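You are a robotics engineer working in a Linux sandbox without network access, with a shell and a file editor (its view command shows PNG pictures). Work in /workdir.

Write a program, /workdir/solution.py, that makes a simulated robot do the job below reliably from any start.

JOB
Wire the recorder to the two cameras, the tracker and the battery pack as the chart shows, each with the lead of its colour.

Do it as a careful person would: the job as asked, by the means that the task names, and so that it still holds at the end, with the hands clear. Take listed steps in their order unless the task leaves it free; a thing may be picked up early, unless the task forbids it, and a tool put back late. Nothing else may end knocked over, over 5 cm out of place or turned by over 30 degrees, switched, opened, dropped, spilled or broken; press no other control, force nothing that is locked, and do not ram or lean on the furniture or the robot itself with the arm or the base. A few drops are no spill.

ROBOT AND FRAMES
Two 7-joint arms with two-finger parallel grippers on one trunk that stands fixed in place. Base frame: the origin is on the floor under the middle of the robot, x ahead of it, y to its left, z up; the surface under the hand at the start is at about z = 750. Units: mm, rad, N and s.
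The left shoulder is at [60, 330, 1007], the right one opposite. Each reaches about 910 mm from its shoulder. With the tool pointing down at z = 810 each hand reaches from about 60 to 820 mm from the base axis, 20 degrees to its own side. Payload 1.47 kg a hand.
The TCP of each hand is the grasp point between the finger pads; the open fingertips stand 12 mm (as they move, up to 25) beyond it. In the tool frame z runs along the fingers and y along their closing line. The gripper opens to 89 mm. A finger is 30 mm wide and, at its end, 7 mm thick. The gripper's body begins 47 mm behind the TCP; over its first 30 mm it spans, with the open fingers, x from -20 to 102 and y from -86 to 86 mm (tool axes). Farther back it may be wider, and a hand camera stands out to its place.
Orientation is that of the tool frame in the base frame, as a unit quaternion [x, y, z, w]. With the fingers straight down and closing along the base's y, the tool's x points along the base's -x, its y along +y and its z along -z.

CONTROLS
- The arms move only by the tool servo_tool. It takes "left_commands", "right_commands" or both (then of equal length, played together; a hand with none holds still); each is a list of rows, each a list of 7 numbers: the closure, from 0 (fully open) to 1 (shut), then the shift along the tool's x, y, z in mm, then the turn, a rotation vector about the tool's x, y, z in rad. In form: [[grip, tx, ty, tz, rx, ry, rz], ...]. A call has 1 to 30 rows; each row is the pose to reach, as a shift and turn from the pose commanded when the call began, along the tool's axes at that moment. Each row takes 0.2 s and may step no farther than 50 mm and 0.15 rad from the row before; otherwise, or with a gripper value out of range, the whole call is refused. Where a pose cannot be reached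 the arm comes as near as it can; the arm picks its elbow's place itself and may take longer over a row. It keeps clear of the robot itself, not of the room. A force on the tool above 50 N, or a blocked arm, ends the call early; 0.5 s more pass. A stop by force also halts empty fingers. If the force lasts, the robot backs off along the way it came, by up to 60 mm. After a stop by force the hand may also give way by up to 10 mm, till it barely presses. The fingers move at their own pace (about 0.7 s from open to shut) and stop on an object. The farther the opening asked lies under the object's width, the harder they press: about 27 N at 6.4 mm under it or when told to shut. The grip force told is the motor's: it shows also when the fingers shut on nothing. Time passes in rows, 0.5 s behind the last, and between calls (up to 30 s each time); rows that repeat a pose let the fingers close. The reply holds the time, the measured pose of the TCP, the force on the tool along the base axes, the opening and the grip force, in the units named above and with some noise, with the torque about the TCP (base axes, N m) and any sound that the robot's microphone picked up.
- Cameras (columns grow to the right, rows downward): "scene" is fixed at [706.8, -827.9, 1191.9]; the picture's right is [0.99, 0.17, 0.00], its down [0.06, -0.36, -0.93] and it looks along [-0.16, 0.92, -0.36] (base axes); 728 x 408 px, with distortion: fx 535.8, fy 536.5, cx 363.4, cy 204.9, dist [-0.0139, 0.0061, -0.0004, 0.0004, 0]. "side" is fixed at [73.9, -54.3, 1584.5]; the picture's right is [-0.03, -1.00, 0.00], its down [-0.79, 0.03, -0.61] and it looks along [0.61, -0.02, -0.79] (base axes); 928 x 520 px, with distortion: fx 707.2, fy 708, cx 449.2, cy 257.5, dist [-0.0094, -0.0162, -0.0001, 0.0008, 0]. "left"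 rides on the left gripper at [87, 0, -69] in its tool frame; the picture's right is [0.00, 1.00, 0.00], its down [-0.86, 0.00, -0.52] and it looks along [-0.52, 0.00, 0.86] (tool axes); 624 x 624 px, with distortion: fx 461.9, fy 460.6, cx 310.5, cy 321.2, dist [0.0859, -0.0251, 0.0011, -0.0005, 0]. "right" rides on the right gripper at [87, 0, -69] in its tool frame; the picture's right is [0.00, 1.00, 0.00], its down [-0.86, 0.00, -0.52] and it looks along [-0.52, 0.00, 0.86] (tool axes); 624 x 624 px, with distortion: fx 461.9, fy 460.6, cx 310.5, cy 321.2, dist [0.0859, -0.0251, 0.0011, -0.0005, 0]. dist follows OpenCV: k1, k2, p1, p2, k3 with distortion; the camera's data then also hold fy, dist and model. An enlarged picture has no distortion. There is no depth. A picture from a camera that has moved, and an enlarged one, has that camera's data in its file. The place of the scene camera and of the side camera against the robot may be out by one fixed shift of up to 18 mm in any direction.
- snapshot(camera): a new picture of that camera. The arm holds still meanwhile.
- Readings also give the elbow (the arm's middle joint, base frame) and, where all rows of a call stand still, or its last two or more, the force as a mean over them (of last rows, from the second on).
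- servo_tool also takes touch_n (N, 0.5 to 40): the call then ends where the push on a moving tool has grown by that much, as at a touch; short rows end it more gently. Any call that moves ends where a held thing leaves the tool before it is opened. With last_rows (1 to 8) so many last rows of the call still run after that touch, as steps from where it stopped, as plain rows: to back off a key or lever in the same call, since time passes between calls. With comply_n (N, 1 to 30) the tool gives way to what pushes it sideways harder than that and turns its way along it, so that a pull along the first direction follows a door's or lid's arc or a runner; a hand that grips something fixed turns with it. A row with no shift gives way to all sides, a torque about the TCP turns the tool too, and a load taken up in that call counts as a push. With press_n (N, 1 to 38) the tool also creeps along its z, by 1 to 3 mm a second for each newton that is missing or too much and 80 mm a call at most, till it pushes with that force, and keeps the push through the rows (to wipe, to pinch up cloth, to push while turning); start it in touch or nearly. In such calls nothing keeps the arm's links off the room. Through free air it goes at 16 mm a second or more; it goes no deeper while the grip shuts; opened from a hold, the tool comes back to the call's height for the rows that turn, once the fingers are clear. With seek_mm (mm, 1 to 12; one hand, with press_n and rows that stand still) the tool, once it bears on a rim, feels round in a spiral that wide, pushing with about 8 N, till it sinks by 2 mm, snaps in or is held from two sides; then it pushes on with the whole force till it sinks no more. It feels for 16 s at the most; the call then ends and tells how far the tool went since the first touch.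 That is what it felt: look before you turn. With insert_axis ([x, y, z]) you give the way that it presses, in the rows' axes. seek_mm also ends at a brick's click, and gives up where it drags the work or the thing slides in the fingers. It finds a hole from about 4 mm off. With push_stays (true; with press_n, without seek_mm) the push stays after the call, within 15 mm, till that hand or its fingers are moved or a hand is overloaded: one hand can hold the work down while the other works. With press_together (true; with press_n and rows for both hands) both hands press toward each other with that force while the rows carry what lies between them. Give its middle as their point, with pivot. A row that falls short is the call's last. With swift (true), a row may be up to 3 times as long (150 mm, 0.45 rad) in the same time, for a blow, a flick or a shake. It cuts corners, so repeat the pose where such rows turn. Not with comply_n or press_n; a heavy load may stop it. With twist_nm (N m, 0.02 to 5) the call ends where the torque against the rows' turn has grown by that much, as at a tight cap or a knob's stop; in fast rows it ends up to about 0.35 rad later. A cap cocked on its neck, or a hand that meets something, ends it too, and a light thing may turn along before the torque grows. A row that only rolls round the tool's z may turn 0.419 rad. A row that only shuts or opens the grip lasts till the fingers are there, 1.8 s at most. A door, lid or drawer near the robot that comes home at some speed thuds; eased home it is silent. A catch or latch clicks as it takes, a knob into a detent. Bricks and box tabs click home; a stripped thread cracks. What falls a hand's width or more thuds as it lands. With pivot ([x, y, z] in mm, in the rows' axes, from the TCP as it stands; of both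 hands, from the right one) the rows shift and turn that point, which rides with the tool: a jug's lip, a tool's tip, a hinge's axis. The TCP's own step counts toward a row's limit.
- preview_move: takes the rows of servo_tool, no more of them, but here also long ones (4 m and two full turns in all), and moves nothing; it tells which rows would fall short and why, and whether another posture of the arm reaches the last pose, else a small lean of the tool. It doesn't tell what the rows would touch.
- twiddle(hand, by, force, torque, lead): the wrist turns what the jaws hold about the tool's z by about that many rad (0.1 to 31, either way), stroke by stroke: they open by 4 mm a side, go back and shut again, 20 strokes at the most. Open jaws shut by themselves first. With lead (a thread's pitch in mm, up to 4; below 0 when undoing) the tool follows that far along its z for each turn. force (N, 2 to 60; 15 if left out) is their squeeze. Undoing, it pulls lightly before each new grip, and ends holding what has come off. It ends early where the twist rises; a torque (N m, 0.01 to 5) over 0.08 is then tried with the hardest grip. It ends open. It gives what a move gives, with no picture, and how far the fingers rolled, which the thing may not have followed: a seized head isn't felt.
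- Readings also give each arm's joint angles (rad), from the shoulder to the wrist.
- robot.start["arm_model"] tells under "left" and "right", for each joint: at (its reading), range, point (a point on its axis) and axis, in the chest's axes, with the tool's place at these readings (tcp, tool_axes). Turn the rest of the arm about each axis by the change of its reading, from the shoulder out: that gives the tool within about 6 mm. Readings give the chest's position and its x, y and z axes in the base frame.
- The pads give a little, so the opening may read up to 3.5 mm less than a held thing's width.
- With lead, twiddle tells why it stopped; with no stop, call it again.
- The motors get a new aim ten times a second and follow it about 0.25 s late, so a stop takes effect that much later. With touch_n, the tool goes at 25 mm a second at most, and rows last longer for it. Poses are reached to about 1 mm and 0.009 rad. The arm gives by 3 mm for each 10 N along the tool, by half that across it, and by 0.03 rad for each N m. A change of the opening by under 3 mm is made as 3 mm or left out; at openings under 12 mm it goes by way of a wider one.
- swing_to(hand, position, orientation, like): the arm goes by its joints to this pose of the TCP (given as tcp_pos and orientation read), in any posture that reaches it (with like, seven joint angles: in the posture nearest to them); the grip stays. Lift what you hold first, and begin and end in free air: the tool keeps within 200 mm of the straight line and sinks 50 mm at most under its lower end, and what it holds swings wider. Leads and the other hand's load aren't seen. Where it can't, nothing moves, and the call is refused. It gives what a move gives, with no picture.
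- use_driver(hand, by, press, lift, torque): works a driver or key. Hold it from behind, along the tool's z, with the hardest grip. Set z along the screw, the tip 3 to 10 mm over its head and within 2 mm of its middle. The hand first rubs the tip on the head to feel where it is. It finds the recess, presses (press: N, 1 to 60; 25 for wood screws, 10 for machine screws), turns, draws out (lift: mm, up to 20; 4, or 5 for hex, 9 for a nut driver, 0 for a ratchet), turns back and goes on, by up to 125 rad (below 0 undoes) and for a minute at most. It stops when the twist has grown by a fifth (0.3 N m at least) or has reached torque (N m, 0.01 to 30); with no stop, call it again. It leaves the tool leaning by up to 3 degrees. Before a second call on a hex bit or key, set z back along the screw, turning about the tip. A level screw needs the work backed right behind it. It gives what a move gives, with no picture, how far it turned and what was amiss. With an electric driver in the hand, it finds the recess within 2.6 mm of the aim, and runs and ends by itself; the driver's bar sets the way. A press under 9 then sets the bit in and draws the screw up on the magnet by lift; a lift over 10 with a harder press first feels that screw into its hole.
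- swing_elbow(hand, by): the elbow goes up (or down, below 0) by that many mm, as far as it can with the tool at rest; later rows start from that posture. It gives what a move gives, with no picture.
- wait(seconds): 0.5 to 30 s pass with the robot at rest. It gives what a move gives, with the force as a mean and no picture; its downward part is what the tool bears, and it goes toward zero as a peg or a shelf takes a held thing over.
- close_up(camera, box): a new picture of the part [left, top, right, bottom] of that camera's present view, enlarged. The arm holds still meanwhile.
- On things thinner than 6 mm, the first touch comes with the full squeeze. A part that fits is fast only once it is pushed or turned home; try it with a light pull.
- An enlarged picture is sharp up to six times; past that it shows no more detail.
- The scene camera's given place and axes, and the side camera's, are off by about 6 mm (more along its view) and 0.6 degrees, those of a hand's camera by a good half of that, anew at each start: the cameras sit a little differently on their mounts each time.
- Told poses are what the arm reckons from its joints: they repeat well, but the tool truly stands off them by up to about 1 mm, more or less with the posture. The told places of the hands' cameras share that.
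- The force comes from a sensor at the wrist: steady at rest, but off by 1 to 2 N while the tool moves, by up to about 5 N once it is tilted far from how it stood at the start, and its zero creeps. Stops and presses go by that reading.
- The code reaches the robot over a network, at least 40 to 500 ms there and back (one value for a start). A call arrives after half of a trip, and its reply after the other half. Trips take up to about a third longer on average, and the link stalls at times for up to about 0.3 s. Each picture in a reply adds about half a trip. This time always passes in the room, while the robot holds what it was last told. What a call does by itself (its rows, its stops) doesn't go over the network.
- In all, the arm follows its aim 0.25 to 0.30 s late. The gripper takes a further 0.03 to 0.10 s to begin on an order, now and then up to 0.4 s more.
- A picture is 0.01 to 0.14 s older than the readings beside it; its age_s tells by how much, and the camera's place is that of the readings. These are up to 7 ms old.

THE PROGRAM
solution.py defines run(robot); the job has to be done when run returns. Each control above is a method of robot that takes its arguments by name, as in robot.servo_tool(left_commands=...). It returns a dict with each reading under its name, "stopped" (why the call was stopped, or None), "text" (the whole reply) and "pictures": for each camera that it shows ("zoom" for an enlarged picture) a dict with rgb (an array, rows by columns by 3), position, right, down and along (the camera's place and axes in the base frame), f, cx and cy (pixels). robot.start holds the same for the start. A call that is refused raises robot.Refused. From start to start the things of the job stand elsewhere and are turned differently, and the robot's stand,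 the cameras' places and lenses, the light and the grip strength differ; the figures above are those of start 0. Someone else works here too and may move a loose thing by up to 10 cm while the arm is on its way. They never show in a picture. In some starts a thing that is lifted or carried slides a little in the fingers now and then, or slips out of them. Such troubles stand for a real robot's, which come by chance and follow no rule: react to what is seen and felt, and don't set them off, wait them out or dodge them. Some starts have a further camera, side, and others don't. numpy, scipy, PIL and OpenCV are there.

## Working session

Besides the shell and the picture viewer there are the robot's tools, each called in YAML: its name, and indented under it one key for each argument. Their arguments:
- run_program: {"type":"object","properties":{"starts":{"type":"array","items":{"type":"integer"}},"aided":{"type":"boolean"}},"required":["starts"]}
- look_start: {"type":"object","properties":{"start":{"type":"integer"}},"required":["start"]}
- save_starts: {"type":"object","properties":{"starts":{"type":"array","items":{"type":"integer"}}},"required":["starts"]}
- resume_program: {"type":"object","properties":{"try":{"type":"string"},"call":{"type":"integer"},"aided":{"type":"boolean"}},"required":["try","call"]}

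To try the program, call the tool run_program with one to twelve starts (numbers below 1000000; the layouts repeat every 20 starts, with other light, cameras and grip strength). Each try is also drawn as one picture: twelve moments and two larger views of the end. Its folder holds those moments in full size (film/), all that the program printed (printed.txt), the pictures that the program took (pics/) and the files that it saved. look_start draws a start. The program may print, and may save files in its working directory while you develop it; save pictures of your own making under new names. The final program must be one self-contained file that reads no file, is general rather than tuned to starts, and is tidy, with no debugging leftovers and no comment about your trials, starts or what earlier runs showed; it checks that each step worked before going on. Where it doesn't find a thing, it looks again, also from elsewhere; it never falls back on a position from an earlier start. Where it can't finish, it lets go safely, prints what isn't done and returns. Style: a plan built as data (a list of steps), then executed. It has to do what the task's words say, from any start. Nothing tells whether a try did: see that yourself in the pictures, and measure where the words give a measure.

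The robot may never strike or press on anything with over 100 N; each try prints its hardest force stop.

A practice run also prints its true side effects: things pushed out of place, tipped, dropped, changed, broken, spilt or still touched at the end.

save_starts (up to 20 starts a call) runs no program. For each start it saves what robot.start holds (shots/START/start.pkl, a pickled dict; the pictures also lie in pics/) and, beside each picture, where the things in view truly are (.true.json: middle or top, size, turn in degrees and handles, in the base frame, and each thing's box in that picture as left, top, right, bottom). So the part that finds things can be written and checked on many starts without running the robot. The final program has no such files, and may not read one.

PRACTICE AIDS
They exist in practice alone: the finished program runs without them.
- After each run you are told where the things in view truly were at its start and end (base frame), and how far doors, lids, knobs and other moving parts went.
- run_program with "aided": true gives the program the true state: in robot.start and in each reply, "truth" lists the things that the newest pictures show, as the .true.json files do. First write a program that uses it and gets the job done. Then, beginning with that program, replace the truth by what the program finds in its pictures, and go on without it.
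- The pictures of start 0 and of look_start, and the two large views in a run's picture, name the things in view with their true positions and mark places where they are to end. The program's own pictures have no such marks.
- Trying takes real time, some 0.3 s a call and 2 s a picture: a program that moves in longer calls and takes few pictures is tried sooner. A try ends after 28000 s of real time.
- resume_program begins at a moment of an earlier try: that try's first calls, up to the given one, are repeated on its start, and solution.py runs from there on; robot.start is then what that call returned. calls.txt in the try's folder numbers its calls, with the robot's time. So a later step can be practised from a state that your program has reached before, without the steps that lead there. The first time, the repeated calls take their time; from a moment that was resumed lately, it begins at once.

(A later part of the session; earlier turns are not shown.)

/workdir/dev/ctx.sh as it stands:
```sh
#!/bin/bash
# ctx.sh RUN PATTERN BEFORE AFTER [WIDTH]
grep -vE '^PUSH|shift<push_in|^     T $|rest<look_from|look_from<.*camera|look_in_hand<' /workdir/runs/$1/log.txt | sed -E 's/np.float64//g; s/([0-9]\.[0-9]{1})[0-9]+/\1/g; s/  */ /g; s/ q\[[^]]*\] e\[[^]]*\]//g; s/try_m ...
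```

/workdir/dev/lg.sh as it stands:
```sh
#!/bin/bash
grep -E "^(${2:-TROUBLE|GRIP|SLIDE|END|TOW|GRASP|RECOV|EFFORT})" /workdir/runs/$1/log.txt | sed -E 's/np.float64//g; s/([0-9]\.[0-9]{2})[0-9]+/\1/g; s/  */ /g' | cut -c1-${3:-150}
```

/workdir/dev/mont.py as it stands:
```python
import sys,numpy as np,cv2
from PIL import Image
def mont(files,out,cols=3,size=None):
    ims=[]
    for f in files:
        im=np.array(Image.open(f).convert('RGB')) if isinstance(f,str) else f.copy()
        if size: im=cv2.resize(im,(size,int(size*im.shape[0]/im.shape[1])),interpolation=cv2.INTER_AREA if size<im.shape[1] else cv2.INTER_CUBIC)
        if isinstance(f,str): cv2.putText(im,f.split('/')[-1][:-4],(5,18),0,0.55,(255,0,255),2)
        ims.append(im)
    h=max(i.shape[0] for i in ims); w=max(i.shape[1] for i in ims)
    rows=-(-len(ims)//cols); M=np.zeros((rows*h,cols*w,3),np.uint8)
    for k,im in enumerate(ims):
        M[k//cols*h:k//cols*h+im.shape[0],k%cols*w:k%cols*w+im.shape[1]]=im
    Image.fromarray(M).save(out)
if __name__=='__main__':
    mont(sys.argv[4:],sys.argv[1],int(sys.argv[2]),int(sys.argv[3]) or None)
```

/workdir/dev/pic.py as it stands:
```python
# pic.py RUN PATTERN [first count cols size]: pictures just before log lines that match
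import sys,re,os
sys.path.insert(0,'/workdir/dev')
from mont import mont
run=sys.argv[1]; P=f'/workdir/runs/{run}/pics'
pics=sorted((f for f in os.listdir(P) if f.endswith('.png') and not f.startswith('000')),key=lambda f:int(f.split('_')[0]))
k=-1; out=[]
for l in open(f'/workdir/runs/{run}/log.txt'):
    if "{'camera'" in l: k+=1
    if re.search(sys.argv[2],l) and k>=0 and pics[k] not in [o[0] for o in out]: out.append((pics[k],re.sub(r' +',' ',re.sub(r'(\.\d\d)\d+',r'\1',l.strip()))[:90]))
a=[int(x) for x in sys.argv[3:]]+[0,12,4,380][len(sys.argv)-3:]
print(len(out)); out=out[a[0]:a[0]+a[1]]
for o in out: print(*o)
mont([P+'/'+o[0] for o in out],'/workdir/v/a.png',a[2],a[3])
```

View /workdir/v/a.png

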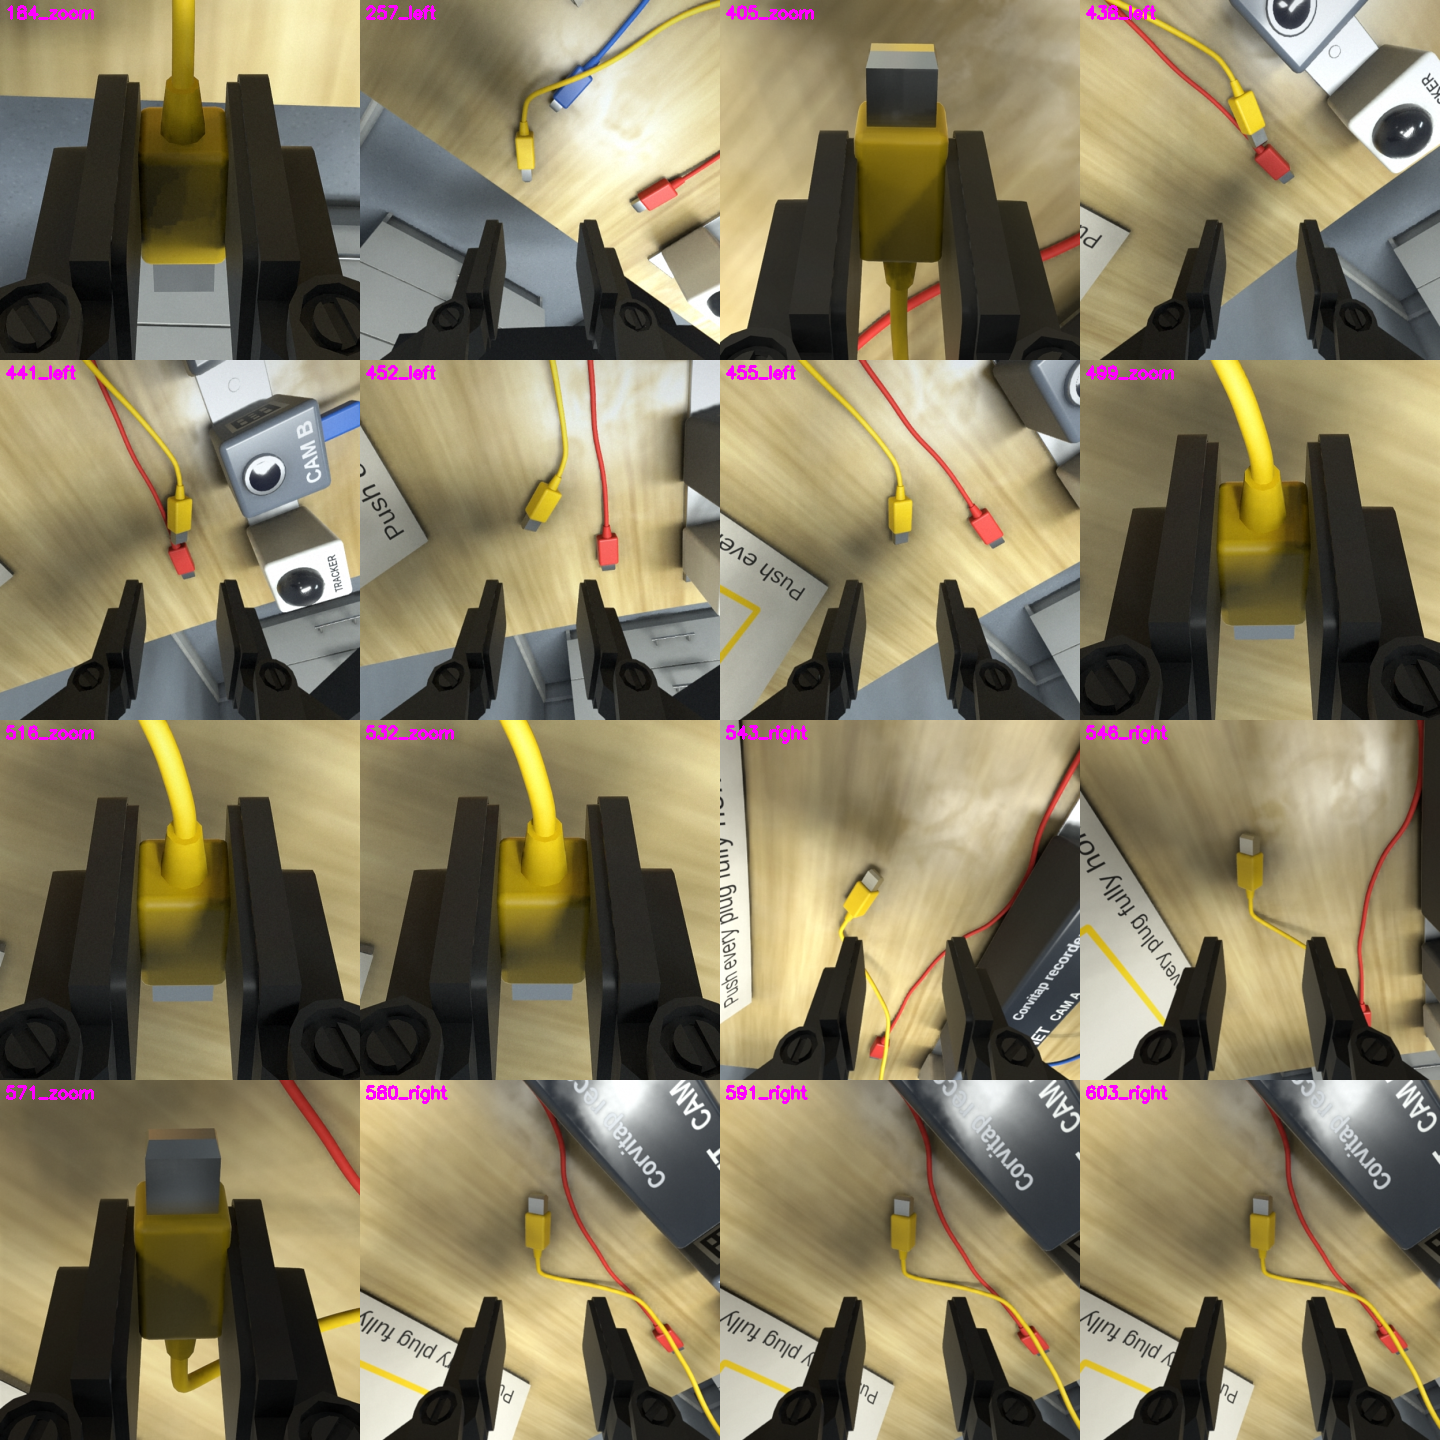

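```bash
cd /workdir; sed -i 's/ \/ stops so far[^/]*//; s/ || stops so far[^/]*$//' runs/030_start80/log.txt; dev/ctx.sh 030_start83 'SEEN yellow network False \[ ?19[45]\.[0-9] 110' 2 16 150 1; echo; dev/lg.sh 030_start84 'TROUBLE|FAULT|LEAD r|SEEN r|GRIP|TOW|DRAG|PUT|HANG|RECOV' 130 | tail -n 32; python3 dev/pic.py 030_start84 '^(TROUBLE|FAULT)' 0 8 4 360 >/dev/null
```

```text
1000s 523 look_from<look_at_plug | R [190.4 110.4 135.4] [133.1 0.1 0.2] F[0.1 0.4 0.5] w35.1/0
 T y [194.4 110.7 10.0] 312 t90
SEEN yellow network False [194.9 110.2 7. ] -47.8 0.2
GRASP [189.9 115.7 25.7 ] [132.1 -0. 0. ] 27 -8.1
1005s 526 jaws<close_on<pick | R [190.2 110.3 134.9] [133.1 -0.2 0.2] F[0.1 0.1 0.5] w27.3/0
1006s 527 close_on | R [190.3 116.6 101.3] [132.6 -0.2 -0.0] F[-0.2 0.4 0.5] w27.3/0
1010s 528 close_on<pick {'touch_n': 5} | R [188.9 115.9 30.3] [132.0 -0.2 -0.0] F[0.1 0.1 0.4] w27.3/0
1011s 529 close_on<pick {'touch_n': 5} | R [188.7 115.8 26.5] [132.0 0.4 0.3] F[-0.1 0.6 0.8] w27.3/0
1013s 530 jaws<close_on<pick | R [188.9 115.8 26.5] [132.0 0.4 0.3] F[-0.2 0.5 0.7] w19.5/28
1014s 531 jaws<let_go<pick | R [188.9 115.8 26.5] [132.0 0.4 0.3] F[-0.3 0.6 0.6] w27.9/0
1016s 532 shift<let_go<pick | R [189.2 114.7 101.7] [132.0 0.4 0.3] F[-0.2 0.1 0.2] w27.9/0
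1017s 533 jaws<look_at_plug<take | R [189.3 115.3 101.3] [132.0 0.4 0.3] F[-0.1 0.2 0.5] w35.1/0
1019s 534 look_from<look_at_plug | R [193.2 111.3 135.0] [133.1 0.0 -0.3] F[-0.1 0.2 0.6] w35.1/0
SEEN yellow network False [195.2 110.1 7. ] -47.4 0.2
GRASP [190.1 115.6 25.7 ] [132.5 -0. 0. ] 27 -8.1
1024s 537 jaws<close_on<pick | R [193.3 111.6 135.3] [133.1 0.0 -0.3] F[-0.2 0.4 0.2] w27.3/0
1026s 538 close_on | R [189.0 116.0 101.8] [133.1 -0.2 -0.0] F[-0.1 0.2 0.5] w27.3/0
1031s 539 close_on<pick {'touch_n': 5} | R [189.9 115.4 30.0] [132.6 -0.2 -0.0] F[-0.1 0.3 0.6] w27.3/0
1032s 540 close_on<pick {'touch_n': 5} | R [189.4 115.7 26.4] [132.6 -0.2 -0.0] F[-0.1 0.3 0.8] w27.3/0

TOW [311.07 152.41 6.5 ] [245.29 176.35 6.5 ] 160
GRIP right barrel 13.2 [-19.86 -0. -18.8 ] 1.6 0.12 [180. 7.92 -0.15]
PUT right 0 (0, 0) [450. -54.86 25.7 ]
GRIP right barrel 12.8 [-19.96 -0. -19.21] 1.0 0.11 [180. 0.11 -0.04]
LEAD red [('USB-A', array([70., 79., 6.]), 178, False, (0.13)), ('USB-C', array([448., 67., 5.]), -2, False, (0.1))] {}
DRAG left [69.72 79.09 5.5 ] [-45. 77.94 0. ]
LEAD red [('USB-A', array([ 24., 155., 6.]), -177, False, (0.07)), ('USB-C', array([392., 75., 5.]), -19, False, (0.07))] {}
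SEEN red USB-A False [ 24.49 154.51 5.5 ] -177.25 0.08
GRIP left USB-A 17.2 [ 19.7 0. -21.41] -0.3 0.09 [ 0. -0.47 -0.06]
HANG left ((0.09), -40) [266.38 215. 440. ] [131.92 -21.72 -40.43]
PUT left -50 (0, 0) [ 9.7 153.6 30.38]
LEAD red [('USB-A', array([-17., 188., 6.]), -123, False, (0.17)), ('USB-C', array([293., 182., 5.]), 18, False, (0.08))] {}
FAULT sabotaged red -50
SEEN red USB-A False [-14.46 185.64 5.5 ] -138.11 0.29
GRIP left USB-A 16.8 [ 19.86 -0. -19.87] 1.7 0.55 [-0. -0.34 -0.12]
PUT left 0 (0, 0) [-10.47 189.23 25.7 ]
TROUBLE the red plug is not where it was
LEAD red [('USB-A', array([-15., 187., 6.]), -128, False, (0.13)), ('USB-C', array([294., 182., 5.]), 4, False, (0.07))] {}
GRIP left USB-C 14.1 [ 19.23 -0. -20.47] -1.1 0.34 [-0. 7.64 -0.26]
TOW [266.25 142.4 5.5 ] [246.93 137.22 5.5 ] 195
GRIP right USB-A 16.8 [-20.14 0. -20.76] 2.0 0.11 [180. -0.04 0.11]
LEAD red [('USB-A', array([-15., 187., 6.]), -128, False, (0.13)), ('USB-C', array([294., 182., 5.]), 4, False, (0.07))] {}
TROUBLE the red plug is not where it was
LEAD red [('USB-A', array([-15., 187., 6.]), -128, False, (0.13)), ('USB-C', array([294., 182., 5.]), 4, False, (0.07))] {}
TROUBLE the red plug is not where it was
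LEAD red [('USB-A', array([-15., 187., 6.]), -128, False, (0.14)), ('USB-C', array([294., 182., 5.]), 4, False, (0.08))] {}
TROUBLE the red plug is not where it was
LEAD red [('USB-A', array([-15., 187., 6.]), -128, False, (0.14)), ('USB-C', array([294., 182., 5.]), 4, False, (0.07))] {}
TROUBLE the red plug is not where it was
LEAD red [('USB-A', array([-15., 187., 6.]), -128, False, (0.14)), ('USB-C', array([294., 182., 5.]), 4, False, (0.07))] {}
TROUBLE the red plug is not where it was
LEAD red [('USB-A', array([-15., 187., 6.]), -128, False, (0.13)), ('USB-C', array([294., 182., 5.]), 4, False, (0.07))] {}
```

View /workdir/v/a.png

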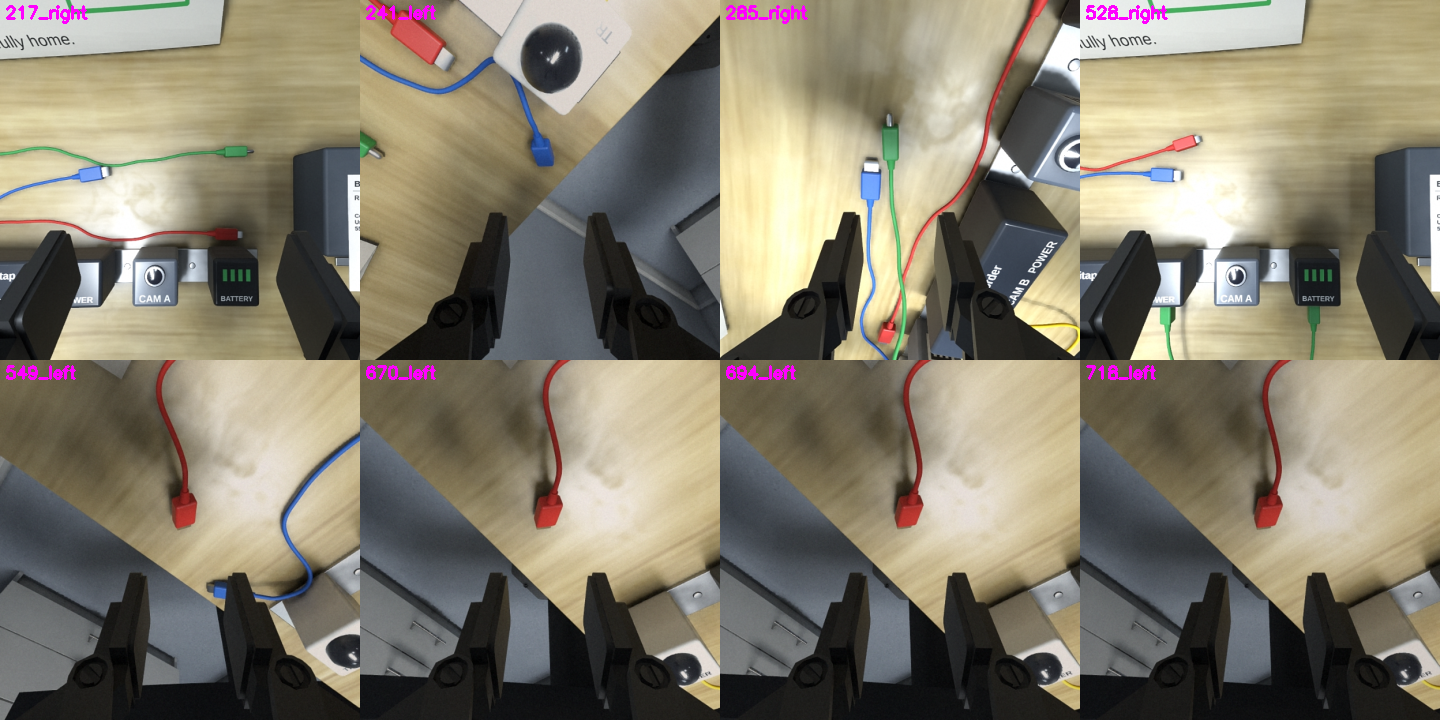

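```bash
cd /workdir; wc -l src/*.py; cat src/10_base.py src/50_arms.py
```

```text
  162 src/10_base.py
  140 src/20_rail.py
  273 src/30_leads.py
  128 src/40_grasp.py
  172 src/50_arms.py
  124 src/60_bench.py
  196 src/70_plugs.py
  323 src/80_job.py
 1518 total
"""Wire the recorder to the cameras, the tracker and the battery pack as the chart shows.

The rail is found and the hand cameras are calibrated on its sockets, the chart is read, and then
each lead is lifted over the rail with both hands and its plugs are pushed home one after the other.

Rail coordinates: u runs along the rail from the tracker's socket, v from the devices' front faces
backwards, z up from the table. Lengths are in mm and angles in degrees.
"""
import contextlib
import functools
import itertools
from collections import namedtuple

import cv2
import numpy as np
from scipy import ndimage, sparse
from scipy.optimize import least_squares
from scipy.sparse.csgraph import dijkstra
from scipy.spatial.transform import Rotation

Kind = namedtuple("Kind", "name width height nose hole")
NET = Kind("network", 16, 14, 13, (12.8, 9.0))
USB_A = Kind("USB-A", 17, 11, 9, (13.0, 5.5))
USB_C = Kind("USB-C", 14, 10, 6, (9.3, 3.6))
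BARREL = Kind("barrel", 13, 13, 10, (6.4, 6.4))
BODY, BOOT, CABLE_RADIUS = 28, 10, 2.0

Socket = namedtuple("Socket", "name u kind shade")
SOCKETS = [
    Socket("tracker", 0, NET, 1.0),
    Socket("camera B", 85, USB_C, 0.45),
    Socket("recorder NET", 165, NET, 0.2),
    Socket("recorder CAM A", 205, USB_A, 0.2),
    Socket("recorder CAM B", 245, USB_A, 0.2),
    Socket("recorder POWER", 285, BARREL, 0.2),
    Socket("camera A", 365, USB_C, 0.45),
    Socket("battery", 450, BARREL, 0.15),
]
SOCKET_Z = 35
DEVICE_SPANS = [(-23.5, 23.5), (61.5, 108.5), (141, 309), (341.5, 388.5), (426.5, 473.5)]
DEVICE_DEPTH, DEVICE_TOP = 50, 63.5
TABLE_Z = 750
HANDS = ("left", "right")
UP = np.array([0.0, 0.0, 1.0])


class Trouble(Exception):
    """A step did not work out."""


# ---------------------------------------------------------------- geometry

def unit(vector):
    return vector / np.linalg.norm(vector)


def toward(heading):
    return np.array([np.cos(np.radians(heading)), np.sin(np.radians(heading)), 0.0])


def heading_of(vector):
    return np.degrees(np.arctan2(vector[1], vector[0]))


def nearest_turn(angle, reference):
    """The angle, give or take whole turns, that lies nearest to the reference."""
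    return angle + 360 * np.round((reference - angle) / 360)


def turn_between(first, second):
    return abs(nearest_turn(first, second) - second)


def axes_of(angles):
    """Axes (ahead, left, up) for a heading, a pitch (nose up) and a roll."""
    heading, pitch, roll = angles
    return Rotation.from_euler("ZYX", [heading, -pitch, roll], degrees=True).as_matrix()


def angles_of(axes):
    return Rotation.from_matrix(axes).as_euler("ZYX", degrees=True) * [1, -1, 1]


class Frame:
    """A place with axes, given in the frame that holds it."""

    def __init__(self, origin, axes):
        self.origin, self.axes = np.array(origin, float), np.array(axes, float)

    def out(self, points):
        return np.asarray(points, float) @ self.axes.T + self.origin

    def into(self, points):
        return (np.asarray(points, float) - self.origin) @ self.axes

    def __mul__(self, inner):
        return Frame(self.out(inner.origin), self.axes @ inner.axes)

    def inverse(self):
        return Frame(-self.origin @ self.axes, self.axes.T)

    def nudged(self, change):
        """This frame after a shift (mm) and a turn (degrees) along and about its own axes."""
        return self * Frame(change[:3], Rotation.from_rotvec(change[3:], degrees=True).as_matrix())


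def pose(position, heading=0.0, pitch=0.0, roll=0.0):
    return Frame(position, axes_of((heading, pitch, roll)))


def grid(first, second, z, step):
    """Points of a level plane; rows run along the second axis, columns along the first."""
    a, b = np.meshgrid(np.arange(*first, step), np.arange(*second, step))
    return np.stack([a, b, np.full(a.shape, float(z))], -1)


class View:
    """A picture with its camera model."""

    def __init__(self, picture, hand, wide_open=True, darkest=38):
        self.hand, self.rgb, self.wide_open, self.darkest = hand, picture["rgb"], wide_open, darkest
        left, _, right = np.linalg.svd(np.array([picture[k] for k in ("right", "down", "along")]).T)
        self.told = Frame(picture["position"], left @ right)
        self.frame, self.colours = self.told, None
        self.focal = np.array([picture["f"], picture.get("fy", picture["f"])])
        self.centre = np.array([picture["cx"], picture["cy"]])
        self.dist = np.zeros(5) if picture.get("dist") is None else np.array(picture["dist"], float)

    def project(self, points, frame=None):
        local = (frame or self.frame).into(points)
        depth = np.maximum(local[..., 2], 1e-3)
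        x, y = np.clip(local[..., 0] / depth, -1.2, 1.2), np.clip(local[..., 1] / depth, -1.2, 1.2)
        k1, k2, p1, p2, k3 = self.dist
        r2 = x * x + y * y
        gain = 1 + r2 * (k1 + r2 * (k2 + r2 * k3))
        bent = np.stack([x * gain + 2 * p1 * x * y + p2 * (r2 + 2 * x * x),
                         y * gain + p1 * (r2 + 2 * y * y) + 2 * p2 * x * y], -1)
        return bent * self.focal + self.centre

    def sample(self, points, image=None):
        """The picture, or a map of it, at a grid of points, and which of them lie within it."""
        pixels = self.project(points).astype(np.float32)
        inside = ((pixels > 0) & (pixels < np.array(self.rgb.shape[1::-1]) - 1)).all(-1)
        colours = cv2.remap(self.rgb if image is None else image, pixels[..., 0], pixels[..., 1], cv2.INTER_LINEAR)
        return colours.astype(np.float32), inside

    def scale_at(self, point):
        """Pixels to the millimetre."""
        return self.focal[0] / np.linalg.norm(point - self.frame.origin)

    def at_height(self, point, z):
        """The point at that height on the same line of sight."""
        camera = self.frame.origin
        return camera + (point - camera) * (z - camera[2]) / (point[2] - camera[2])

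    def past_fingers(self, points):
        """Which points are not hidden by the hand's own fingers."""
        local = self.frame.into(points)
        x, y = abs(local[..., 0] / local[..., 2]), local[..., 1] / local[..., 2]
        return (y < 0.14) | ((x < 0.31) & self.wide_open)


# ---------------------------------------------------------------- moving the arms

TOOL_TO_HAND = np.diag([-1.0, 1.0, -1.0])
CAMERA_AT, CAMERA_TILT = np.array([-87.0, 0, 69]), 31
FULL_OPENING = 89
WRIST_UP, REACH = 247, 705
PARKED = {"left": pose((-140, 40, 260), 175), "right": pose((470, -50, 240), 190)}
POSTURES = {"left": [-1.43, 0.87, 2.33, 2.37, -0.59, 1.48, 0.3], "right": [0.13, 0.63, -0.2, 1.13, 0.12, 1.42, 0.5]}


def aimed(target, heading, tilt, distance):
    """The hand's place that has its camera look at the target, tilted so far from straight down."""
    pitch = tilt - CAMERA_TILT
    camera = np.array(target, float) + distance * axes_of((heading, tilt, 0))[:, 2]
    return pose(camera - axes_of((heading, pitch, 0)) @ CAMERA_AT, heading, pitch)


class Arms:
    """Both arms, driven in a working frame. A hand's frame has its fingers down and its camera behind."""

    def __init__(self, robot):
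        self.robot, self.reading = robot, robot.start
        self.base = pose((0, 0, 0))
        self.mounts = {hand: np.zeros(6) for hand in HANDS}
        self.closure = {hand: max(0.0, 1 - self.width(hand) / FULL_OPENING) for hand in HANDS}
        self.cameras = {hand: self.place(hand).inverse() * View(robot.start["pictures"][hand], hand).told
                        for hand in HANDS}
        chest = np.array(robot.start["chest position"])
        self.shoulders = {hand: chest + robot.start["arm_model"][hand]["point"][0] for hand in HANDS}
        self.held = {}

    def place(self, hand):
        axes = Rotation.from_quat(self.reading[hand + "_orientation"]).as_matrix() @ TOOL_TO_HAND
        return self.base.inverse() * Frame(self.reading[hand + "_tcp_pos"], axes)

    def width(self, hand):
        return self.reading[hand + "_gripper_width"]

    def force(self, hand):
        return np.array(self.reading[hand + "_contact_force"]) @ self.base.axes

    def holds(self, hand):
        """Whether the plug that a hand took is still between its fingers."""
        if hand in self.held and self.width(hand) < self.held[hand].across - 2.5:
            del self.held[hand]
        return hand in self.held

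    def inward(self, hand, position):
        """The heading from a position to the hand's shoulder."""
        return heading_of(self.base.into(self.shoulders[hand]) - position)

    def easy_heading(self, hand, position):
        """The heading that leaves the last wrist joint in the middle of its range."""
        return self.inward(hand, position) - 28 * (hand == "left")

    def spare_reach(self, hand, place):
        return REACH - np.linalg.norm(place.out(WRIST_UP * UP) - self.base.into(self.shoulders[hand]))

    def drawn_in(self, hand, place, suits=lambda place: True):
        """The place, shifted towards the shoulder until it is within reach and suits."""
        for _ in range(30):
            if self.spare_reach(hand, place) >= 0 and suits(place):
                break
            place = pose(10 * toward(self.inward(hand, place.origin))) * place
        return place

    def leaning(self, hand, position):
        """The hand at a position, square to the rail, and leaning to its shoulder as far as its reach needs."""
        axis = toward(self.inward(hand, np.array(position)) + 90)
        for lean in range(0, 55, 5):
            place = Frame(position, Rotation.from_rotvec(lean * axis, degrees=True).as_matrix() @ axes_of((180, 0, 0)))
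            if self.spare_reach(hand, place) > 10:
                break
        return place

    def way(self, hand, goal):
        """Position and angles of a hand now and at its goal, with headings that don't wind up the wrist."""
        wound = np.degrees(self.reading[hand + "_joint angles"][-1]) * (1 if hand == "left" else -1)
        ends = np.array([np.r_[place.origin, angles_of(place.axes)] for place in (self.place(hand), goal)])
        middle = self.easy_heading(hand, ends[0, :3])
        ends[0, 3] = nearest_turn(ends[0, 3], middle + wound)
        ends[1, 3] = nearest_turn(ends[1, 3], nearest_turn(self.easy_heading(hand, ends[1, :3]), middle))
        return ends

    def row(self, hand, place):
        step = self.place(hand).inverse() * place
        turn = Rotation.from_matrix(step.axes).as_rotvec()
        return [self.closure[hand], *map(float, TOOL_TO_HAND @ step.origin), *map(float, TOOL_TO_HAND @ turn)]

    def play(self, rows, **options):
        loads = {hand: self.held[hand] for hand in rows if hand in self.held}
        self.reading = self.robot.servo_tool(**{hand + "_commands": r for hand, r in rows.items()}, **options)
        for hand, plug in loads.items():
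            if not self.holds(hand):
                raise Trouble(f"the {plug.colour} plug slipped out of the {hand} hand")
        return not self.reading["stopped"]

    def try_move(self, goals, step=45, turn=8, **options):
        """Take hands straight to their goals, and tell whether they got there."""
        for _ in range(8):
            ways = {hand: self.way(hand, goal) for hand, goal in goals.items()}
            count = max(1 + int(max(np.linalg.norm((b - a)[:3]) / step, abs(b - a)[3:].sum() / turn))
                        for a, b in ways.values())
            parts = np.arange(1, min(count, 20) + 1)[:, None] / count
            rows = {hand: [self.row(hand, pose(point[:3], *point[3:])) for point in a + parts * (b - a)]
                    for hand, (a, b) in ways.items()}
            if not self.play(rows, **options):
                return False
            if count <= 20:
                break
        return all(np.linalg.norm(self.place(hand).origin - goal.origin) < 8 for hand, goal in goals.items())

    def move(self, goals, **options):
        if not self.try_move(goals, **options):
            raise Trouble("a hand did not get where it was sent")

    def shift(self, hand, by, step=20):
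        """Shift a hand from where it was last told to be."""
        count = 1 + int(np.linalg.norm(by) / step)
        along = TOOL_TO_HAND @ (np.array(by, float) @ self.place(hand).axes)
        self.play({hand: [[self.closure[hand], *map(float, along * k / count), 0, 0, 0] for k in range(1, count + 1)]})

    def rise(self, hand, z):
        lacking = z - self.place(hand).origin[2]
        if lacking > 10:
            self.try_move({hand: self.drawn_in(hand, pose(lacking * UP) * self.place(hand))}, step=25)

    def settle(self, hand):
        """Swing a hand to its parking place, in a posture that keeps the shoulder clear of its stops."""
        if abs(np.subtract(self.reading[hand + "_joint angles"], POSTURES[hand])).max() > 0.3:
            goal = self.base * PARKED[hand]
            with contextlib.suppress(self.robot.Refused):
                self.reading = self.robot.swing_to(
                    hand=hand, position=goal.origin.tolist(), like=POSTURES[hand],
                    orientation=Rotation.from_matrix(goal.axes @ TOOL_TO_HAND).as_quat().tolist())

    def park(self, hand):
        """Take an empty hand up and out of the way."""
        if np.linalg.norm(self.place(hand).origin - PARKED[hand].origin) > 8:
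            self.rise(hand, 130)
            self.try_move({hand: PARKED[hand]})
        self.settle(hand)

    def jaws(self, hand, opening):
        if opening:
            self.held.pop(hand, None)
        if not opening or abs(opening - self.width(hand)) > 0.8:
            self.closure[hand] = float(np.clip(1 - opening / FULL_OPENING, 0, 1))
            self.play({hand: [[self.closure[hand], 0, 0, 0, 0, 0, 0]]})

    def rest(self):
        self.reading = self.robot.wait(seconds=0.5)

    def look_from(self, hand, place):
        """A picture taken with the hand at a place, or as near to it as it gets."""
        self.try_move({hand: place})
        self.rest()
        view = View(self.robot.snapshot(camera=hand)["pictures"][hand], hand, self.width(hand) > 85)
        view.frame = self.base.inverse() * view.told.nudged(self.mounts[hand])
        return view

    def look_in_hand(self, hand, point, radius=34):
        """An enlarged picture of what the fingers hold; the point and the view are in the hand's frame."""
        lens = View(self.robot.start["pictures"][hand], hand)
        lens.frame = self.cameras[hand].nudged(self.mounts[hand])
        half = radius * lens.scale_at(point)
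        middle = np.clip(lens.project(point), half, np.array(lens.rgb.shape[1::-1]) - half)
        reply = self.robot.close_up(camera=hand, box=[int(x) for x in np.r_[middle - half, middle + half]])
        view = View(reply["pictures"]["zoom"], hand, darkest=12)
        view.frame = lens.frame
        return view
```

```bash
cd /workdir; cat src/70_plugs.py
```

```text
# ---------------------------------------------------------------- handling single plugs

SEARCH = [(0, 0), (0, -1.5), (0, 1.5), (1.5, 0), (-1.5, 0), (0, -3), (0, 3),
          (1.5, -1.5), (-1.5, -1.5), (1.5, 1.5), (-1.5, 1.5)]
FEED, GIVE, SAG = 2.5, 0.2, 0.8
FACE_PUSH, HARDEST_PUSH = 12, 21
TIPPING = 50


class Fingers:
    """Takes plugs up, puts them down and pushes them home. Held plugs are kept in the hand's frame."""

    def __init__(self, arms, bench):
        self.arms, self.bench = arms, bench
        self.offsets = {hand: [SAG * UP] for hand in HANDS}

    def close_on(self, hand, grasp):
        """Lower the fingers along their own line into a grasp and shut them, unless something is in the way."""
        arms = self.arms
        LOG('GRASP', grasp.place.origin, angles_of(grasp.place.axes), grasp.opening, grasp.cost)  #dev
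        arms.jaws(hand, grasp.opening)
        arms.move({hand: grasp.place * pose(75 * UP)})
        for height, step in ((5, 5), (5, 3), (0, 2)):
            goal = grasp.place * pose(height * UP)
            if np.linalg.norm(arms.place(hand).origin - goal.origin) > 2:
                arms.try_move({hand: goal}, step=step, touch_n=5)
        lacking = grasp.place.origin - arms.place(hand).origin
        if np.linalg.norm(lacking) > 4.5:
            return False
        if np.linalg.norm(lacking) > 1:
            arms.shift(hand, lacking)
        arms.jaws(hand, 0)
        return True

    def let_go(self, hand, margin=9):
        arms = self.arms
        arms.jaws(hand, arms.width(hand) + margin)
        arms.shift(hand, 75 * arms.place(hand).axes[:, 2])

    def pick(self, hand, plug, grasp, backwards):
        """Grip a plug and lift it, if the fingers close to its width."""
        arms = self.arms
        if not self.close_on(hand, grasp):
            self.let_go(hand, 0)
            return False
        kind, width = plug.kind, arms.width(hand)
        lying = arms.place(hand).inverse() * plug.frame
        frame = pose(lying.origin * [1, 0, 1], 180 * backwards, *angles_of(lying.axes)[1:])
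        plug = Plug(plug.colour, kind, frame, abs(width - kind.height) < abs(width - kind.width))
        if abs(width - plug.across) > 1.4:
            self.let_go(hand)
            return False
        arms.held[hand] = plug
        arms.move({hand: arms.place(hand) * pose(75 * UP)}, step=20)
        return True

    def sits_well(self, hand):
        """Whether a picture shows the lifted plug where it should be."""
        plug = self.arms.held[hand]
        seen = fit_outline(self.arms.look_in_hand(hand, plug.middle), plug, [6, 1, 0, 0, 0, 1], held=True)
        along = plug.frame.into(seen.frame.origin)[0]
        LOG('GRIP', hand, plug.kind.name, self.arms.width(hand), plug.frame.origin, round(along, 1), round(seen.misfit, 2), angles_of(plug.frame.axes))  #dev
        return abs(along) < 4 and seen.misfit < 0.38

    def take(self, hand, plug, backwards):
        """Find a plug from close by and lift it; one that is on its side or sits badly is set down and taken anew."""
        for attempt in range(5):
            plug, grasp = self.bench.look_at_plug(hand, plug, backwards)
            if grasp is None:
                raise Trouble(f"there is no room to grip the {plug.colour} plug")
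            if self.pick(hand, plug, grasp, backwards):
                on_side = self.arms.held[hand].on_side
                if not on_side and (self.sits_well(hand) or attempt > 1):
                    return
                if on_side and attempt > 1:
                    raise Trouble(f"the {plug.colour} plug stays on its side")
                plug = self.put_down(hand, plug.frame.origin, plug.heading, TIPPING * (-1) ** attempt)
            elif attempt and grasp.cost >= CROWDED:
                break
        raise Trouble(f"the {plug.colour} plug could not be gripped")

    def put_down(self, hand, spot, heading, tipping=TIPPING):
        """Set the held plug down near a spot, tipped over if it is on its side; gives it as it should then lie."""
        arms, plug = self.arms, self.arms.held[hand]
        level = pose(plug.frame.origin, plug.heading)
        ways = toward(90 if spot[1] > 0 else -90), toward(arms.inward(hand, spot))
        distances = sorted(itertools.product(range(-40, 140, 20), range(0, 100, 20)), key=np.linalg.norm)
        for roll, distance in itertools.product((tipping, -tipping) if plug.on_side else (0,), distances):
            lying = pose(spot + np.dot(distance, ways), heading)
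            place = lying * pose((0, 0, 0), 0, 0, roll) * level.inverse()
            place.origin[2] += HOVER - place.out(hand_shape(plug.across + 9))[:, 2].min()
            if min(arms.spare_reach(hand, place), self.bench.room_for(place, plug.across + 9) - LEAST_ROOM) > 0:
                break
        else:
            raise Trouble(f"there is no room to put the {plug.colour} plug down")
        LOG('PUT', hand, roll, distance, place.origin)  #dev
        arms.move({hand: pose(70 * UP) * place}, step=25)
        arms.move({hand: pose(20 * UP) * place}, step=15)
        arms.try_move({hand: place}, step=4, touch_n=4)
        self.let_go(hand)
        return Plug(plug.colour, plug.kind, lying)

    def follow_slide(self, hand):
        """Where a picture shows that the held plug has slid or tilted, note it; tell whether the picture is plain."""
        plug = self.arms.held[hand]
        seen = fit_outline(self.arms.look_in_hand(hand, plug.middle), plug, [3, 1, 1, 8, 8, 1], held=True)
        lean = angles_of(seen.frame.axes)[1:]
        change = np.r_[seen.tip - plug.tip, lean - angles_of(plug.frame.axes)[1:]]
        LOG('SLIDE', hand, change, round(seen.misfit, 2), 'taken' * bool((abs(change) > [3, 9, 1.5, 3.5, 3]).any()))  #dev
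        if (abs(change) > [3, 9, 1.5, 3.5, 3]).any():
            self.arms.held[hand] = plug.at(pose(seen.frame.origin * [1, 0, 1], plug.heading, *lean))
        return seen.misfit < 0.4

    def place_at(self, hand, socket, gap):
        """The hand's place that has the held plug's nose so far before the socket; a round one may roll."""
        plug = self.arms.held[hand]
        for roll in (0, -6, -12, -18, -24) if socket.kind is BARREL else (0,):
            turned = pose((socket.u, 0, SOCKET_Z), 90, 0, roll) * plug.frame.inverse()
            if self.arms.spare_reach(hand, turned) > 5:
                break
        return pose((0, -plug.kind.nose - gap, 0)) * turned

    def push_in(self, hand, aim):
        """Feed the held plug along the line of the aim, giving way to the side, and tell whether it is fast.

        A light pull tries it. A plug that is fast is then eased of all load; any other is drawn back till free."""
        arms, tip = self.arms, self.arms.held[hand].tip
        zero, at = arms.force(hand), arms.place(hand).out(tip)
        force, met = np.zeros(3), None
        for _ in range(30):
            if met is None:
                last_free, sent = at, np.zeros(3)
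            by = (0.6 * (aim - at) if met is None else GIVE * force) * [1, 0, 1] + [0, FEED, 0]
            arms.shift(hand, by)
            sent, at, force = sent + by, arms.place(hand).out(tip), arms.force(hand) - zero
            LOG('PUSH', at, force)  #dev
            snapped = "snap" in arms.reading["text"]
            if met is None and -force[1] > 2.5:
                met = at[1]
            if snapped or met is not None and -force[1] > (FACE_PUSH if at[1] < met + 1 else HARDEST_PUSH):
                break
        arms.shift(hand, at - last_free - sent - [0, 4, 0])
        snapped = snapped or "snap" in arms.reading["text"]
        fast = snapped and at[1] - arms.place(hand).out(tip)[1] < 1.8
        LOG('END', snapped, fast, arms.place(hand).out(tip), arms.force(hand) - zero)  #dev
        if not fast:
            arms.shift(hand, (0, last_free[1] - at[1] - 8, 0), step=6)
        for _ in range(5):
            force = arms.force(hand) - zero
            if fast and np.linalg.norm(force) > 2:
                arms.shift(hand, force * [GIVE, 3 * GIVE, GIVE])
            elif not fast and force[1] > 4:
                arms.shift(hand, (0, -5, 0), step=3)
        return fast

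    def find_socket(self, hand, socket, fussy):
        """Bring the held plug before its socket; try it at the offset that others went in at, and round about.

        A plug that was gripped aslant may have been rolled square by the pads, so each roll is tried."""
        arms = self.arms
        arms.move({hand: pose((0, 0, 35)) * self.place_at(hand, socket, 24)}, step=25)
        if not self.follow_slide(hand) and fussy:
            return False
        plug = arms.held[hand]
        home = self.place_at(hand, socket, -plug.kind.nose)
        if abs(angles_of(home.axes)[1]) > 22 or self.bench.room_for(home, plug.across) < 0.5:
            return False
        middle = np.array([socket.u, 0, SOCKET_Z])
        aim = middle + np.mean(self.offsets[hand], axis=0)
        heading, pitch, roll = angles_of(plug.frame.axes)
        rolls = np.linspace(roll, 0, 1 + int(abs(roll) / 3.5) * (socket.kind is not BARREL))
        for (du, dz), roll in itertools.islice(itertools.product(SEARCH, rolls), len(SEARCH)):
            arms.held[hand] = plug.at(pose(plug.frame.origin, heading, pitch, roll))
            if not arms.try_move({hand: self.place_at(hand, socket, 14)}, step=12):
                arms.move({hand: self.place_at(hand, socket, 14)}, step=12)
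            if self.push_in(hand, aim + [du, 0, dz]):
                self.offsets[hand].append(arms.place(hand).out(plug.tip) - middle)
                return True
        return False

    def put_before(self, hand, socket):
        return self.put_down(hand, np.array([socket.u, -socket.kind.nose - 25, 0]), 90)

    def plug_in(self, hand, socket):
        """Push the held plug home; if it has shifted too much for that, set it down and grip it anew."""
        for attempt in range(3):
            if attempt:
                backwards = abs(self.arms.held[hand].heading) > 90
                self.take(hand, self.put_before(hand, socket), backwards)
            if self.find_socket(hand, socket, fussy=not attempt):
                self.bench.seated.add(socket)
                self.let_go(hand)
                self.arms.park(hand)
                return
        raise Trouble(f"the plug did not go into the {socket.name} socket")
```

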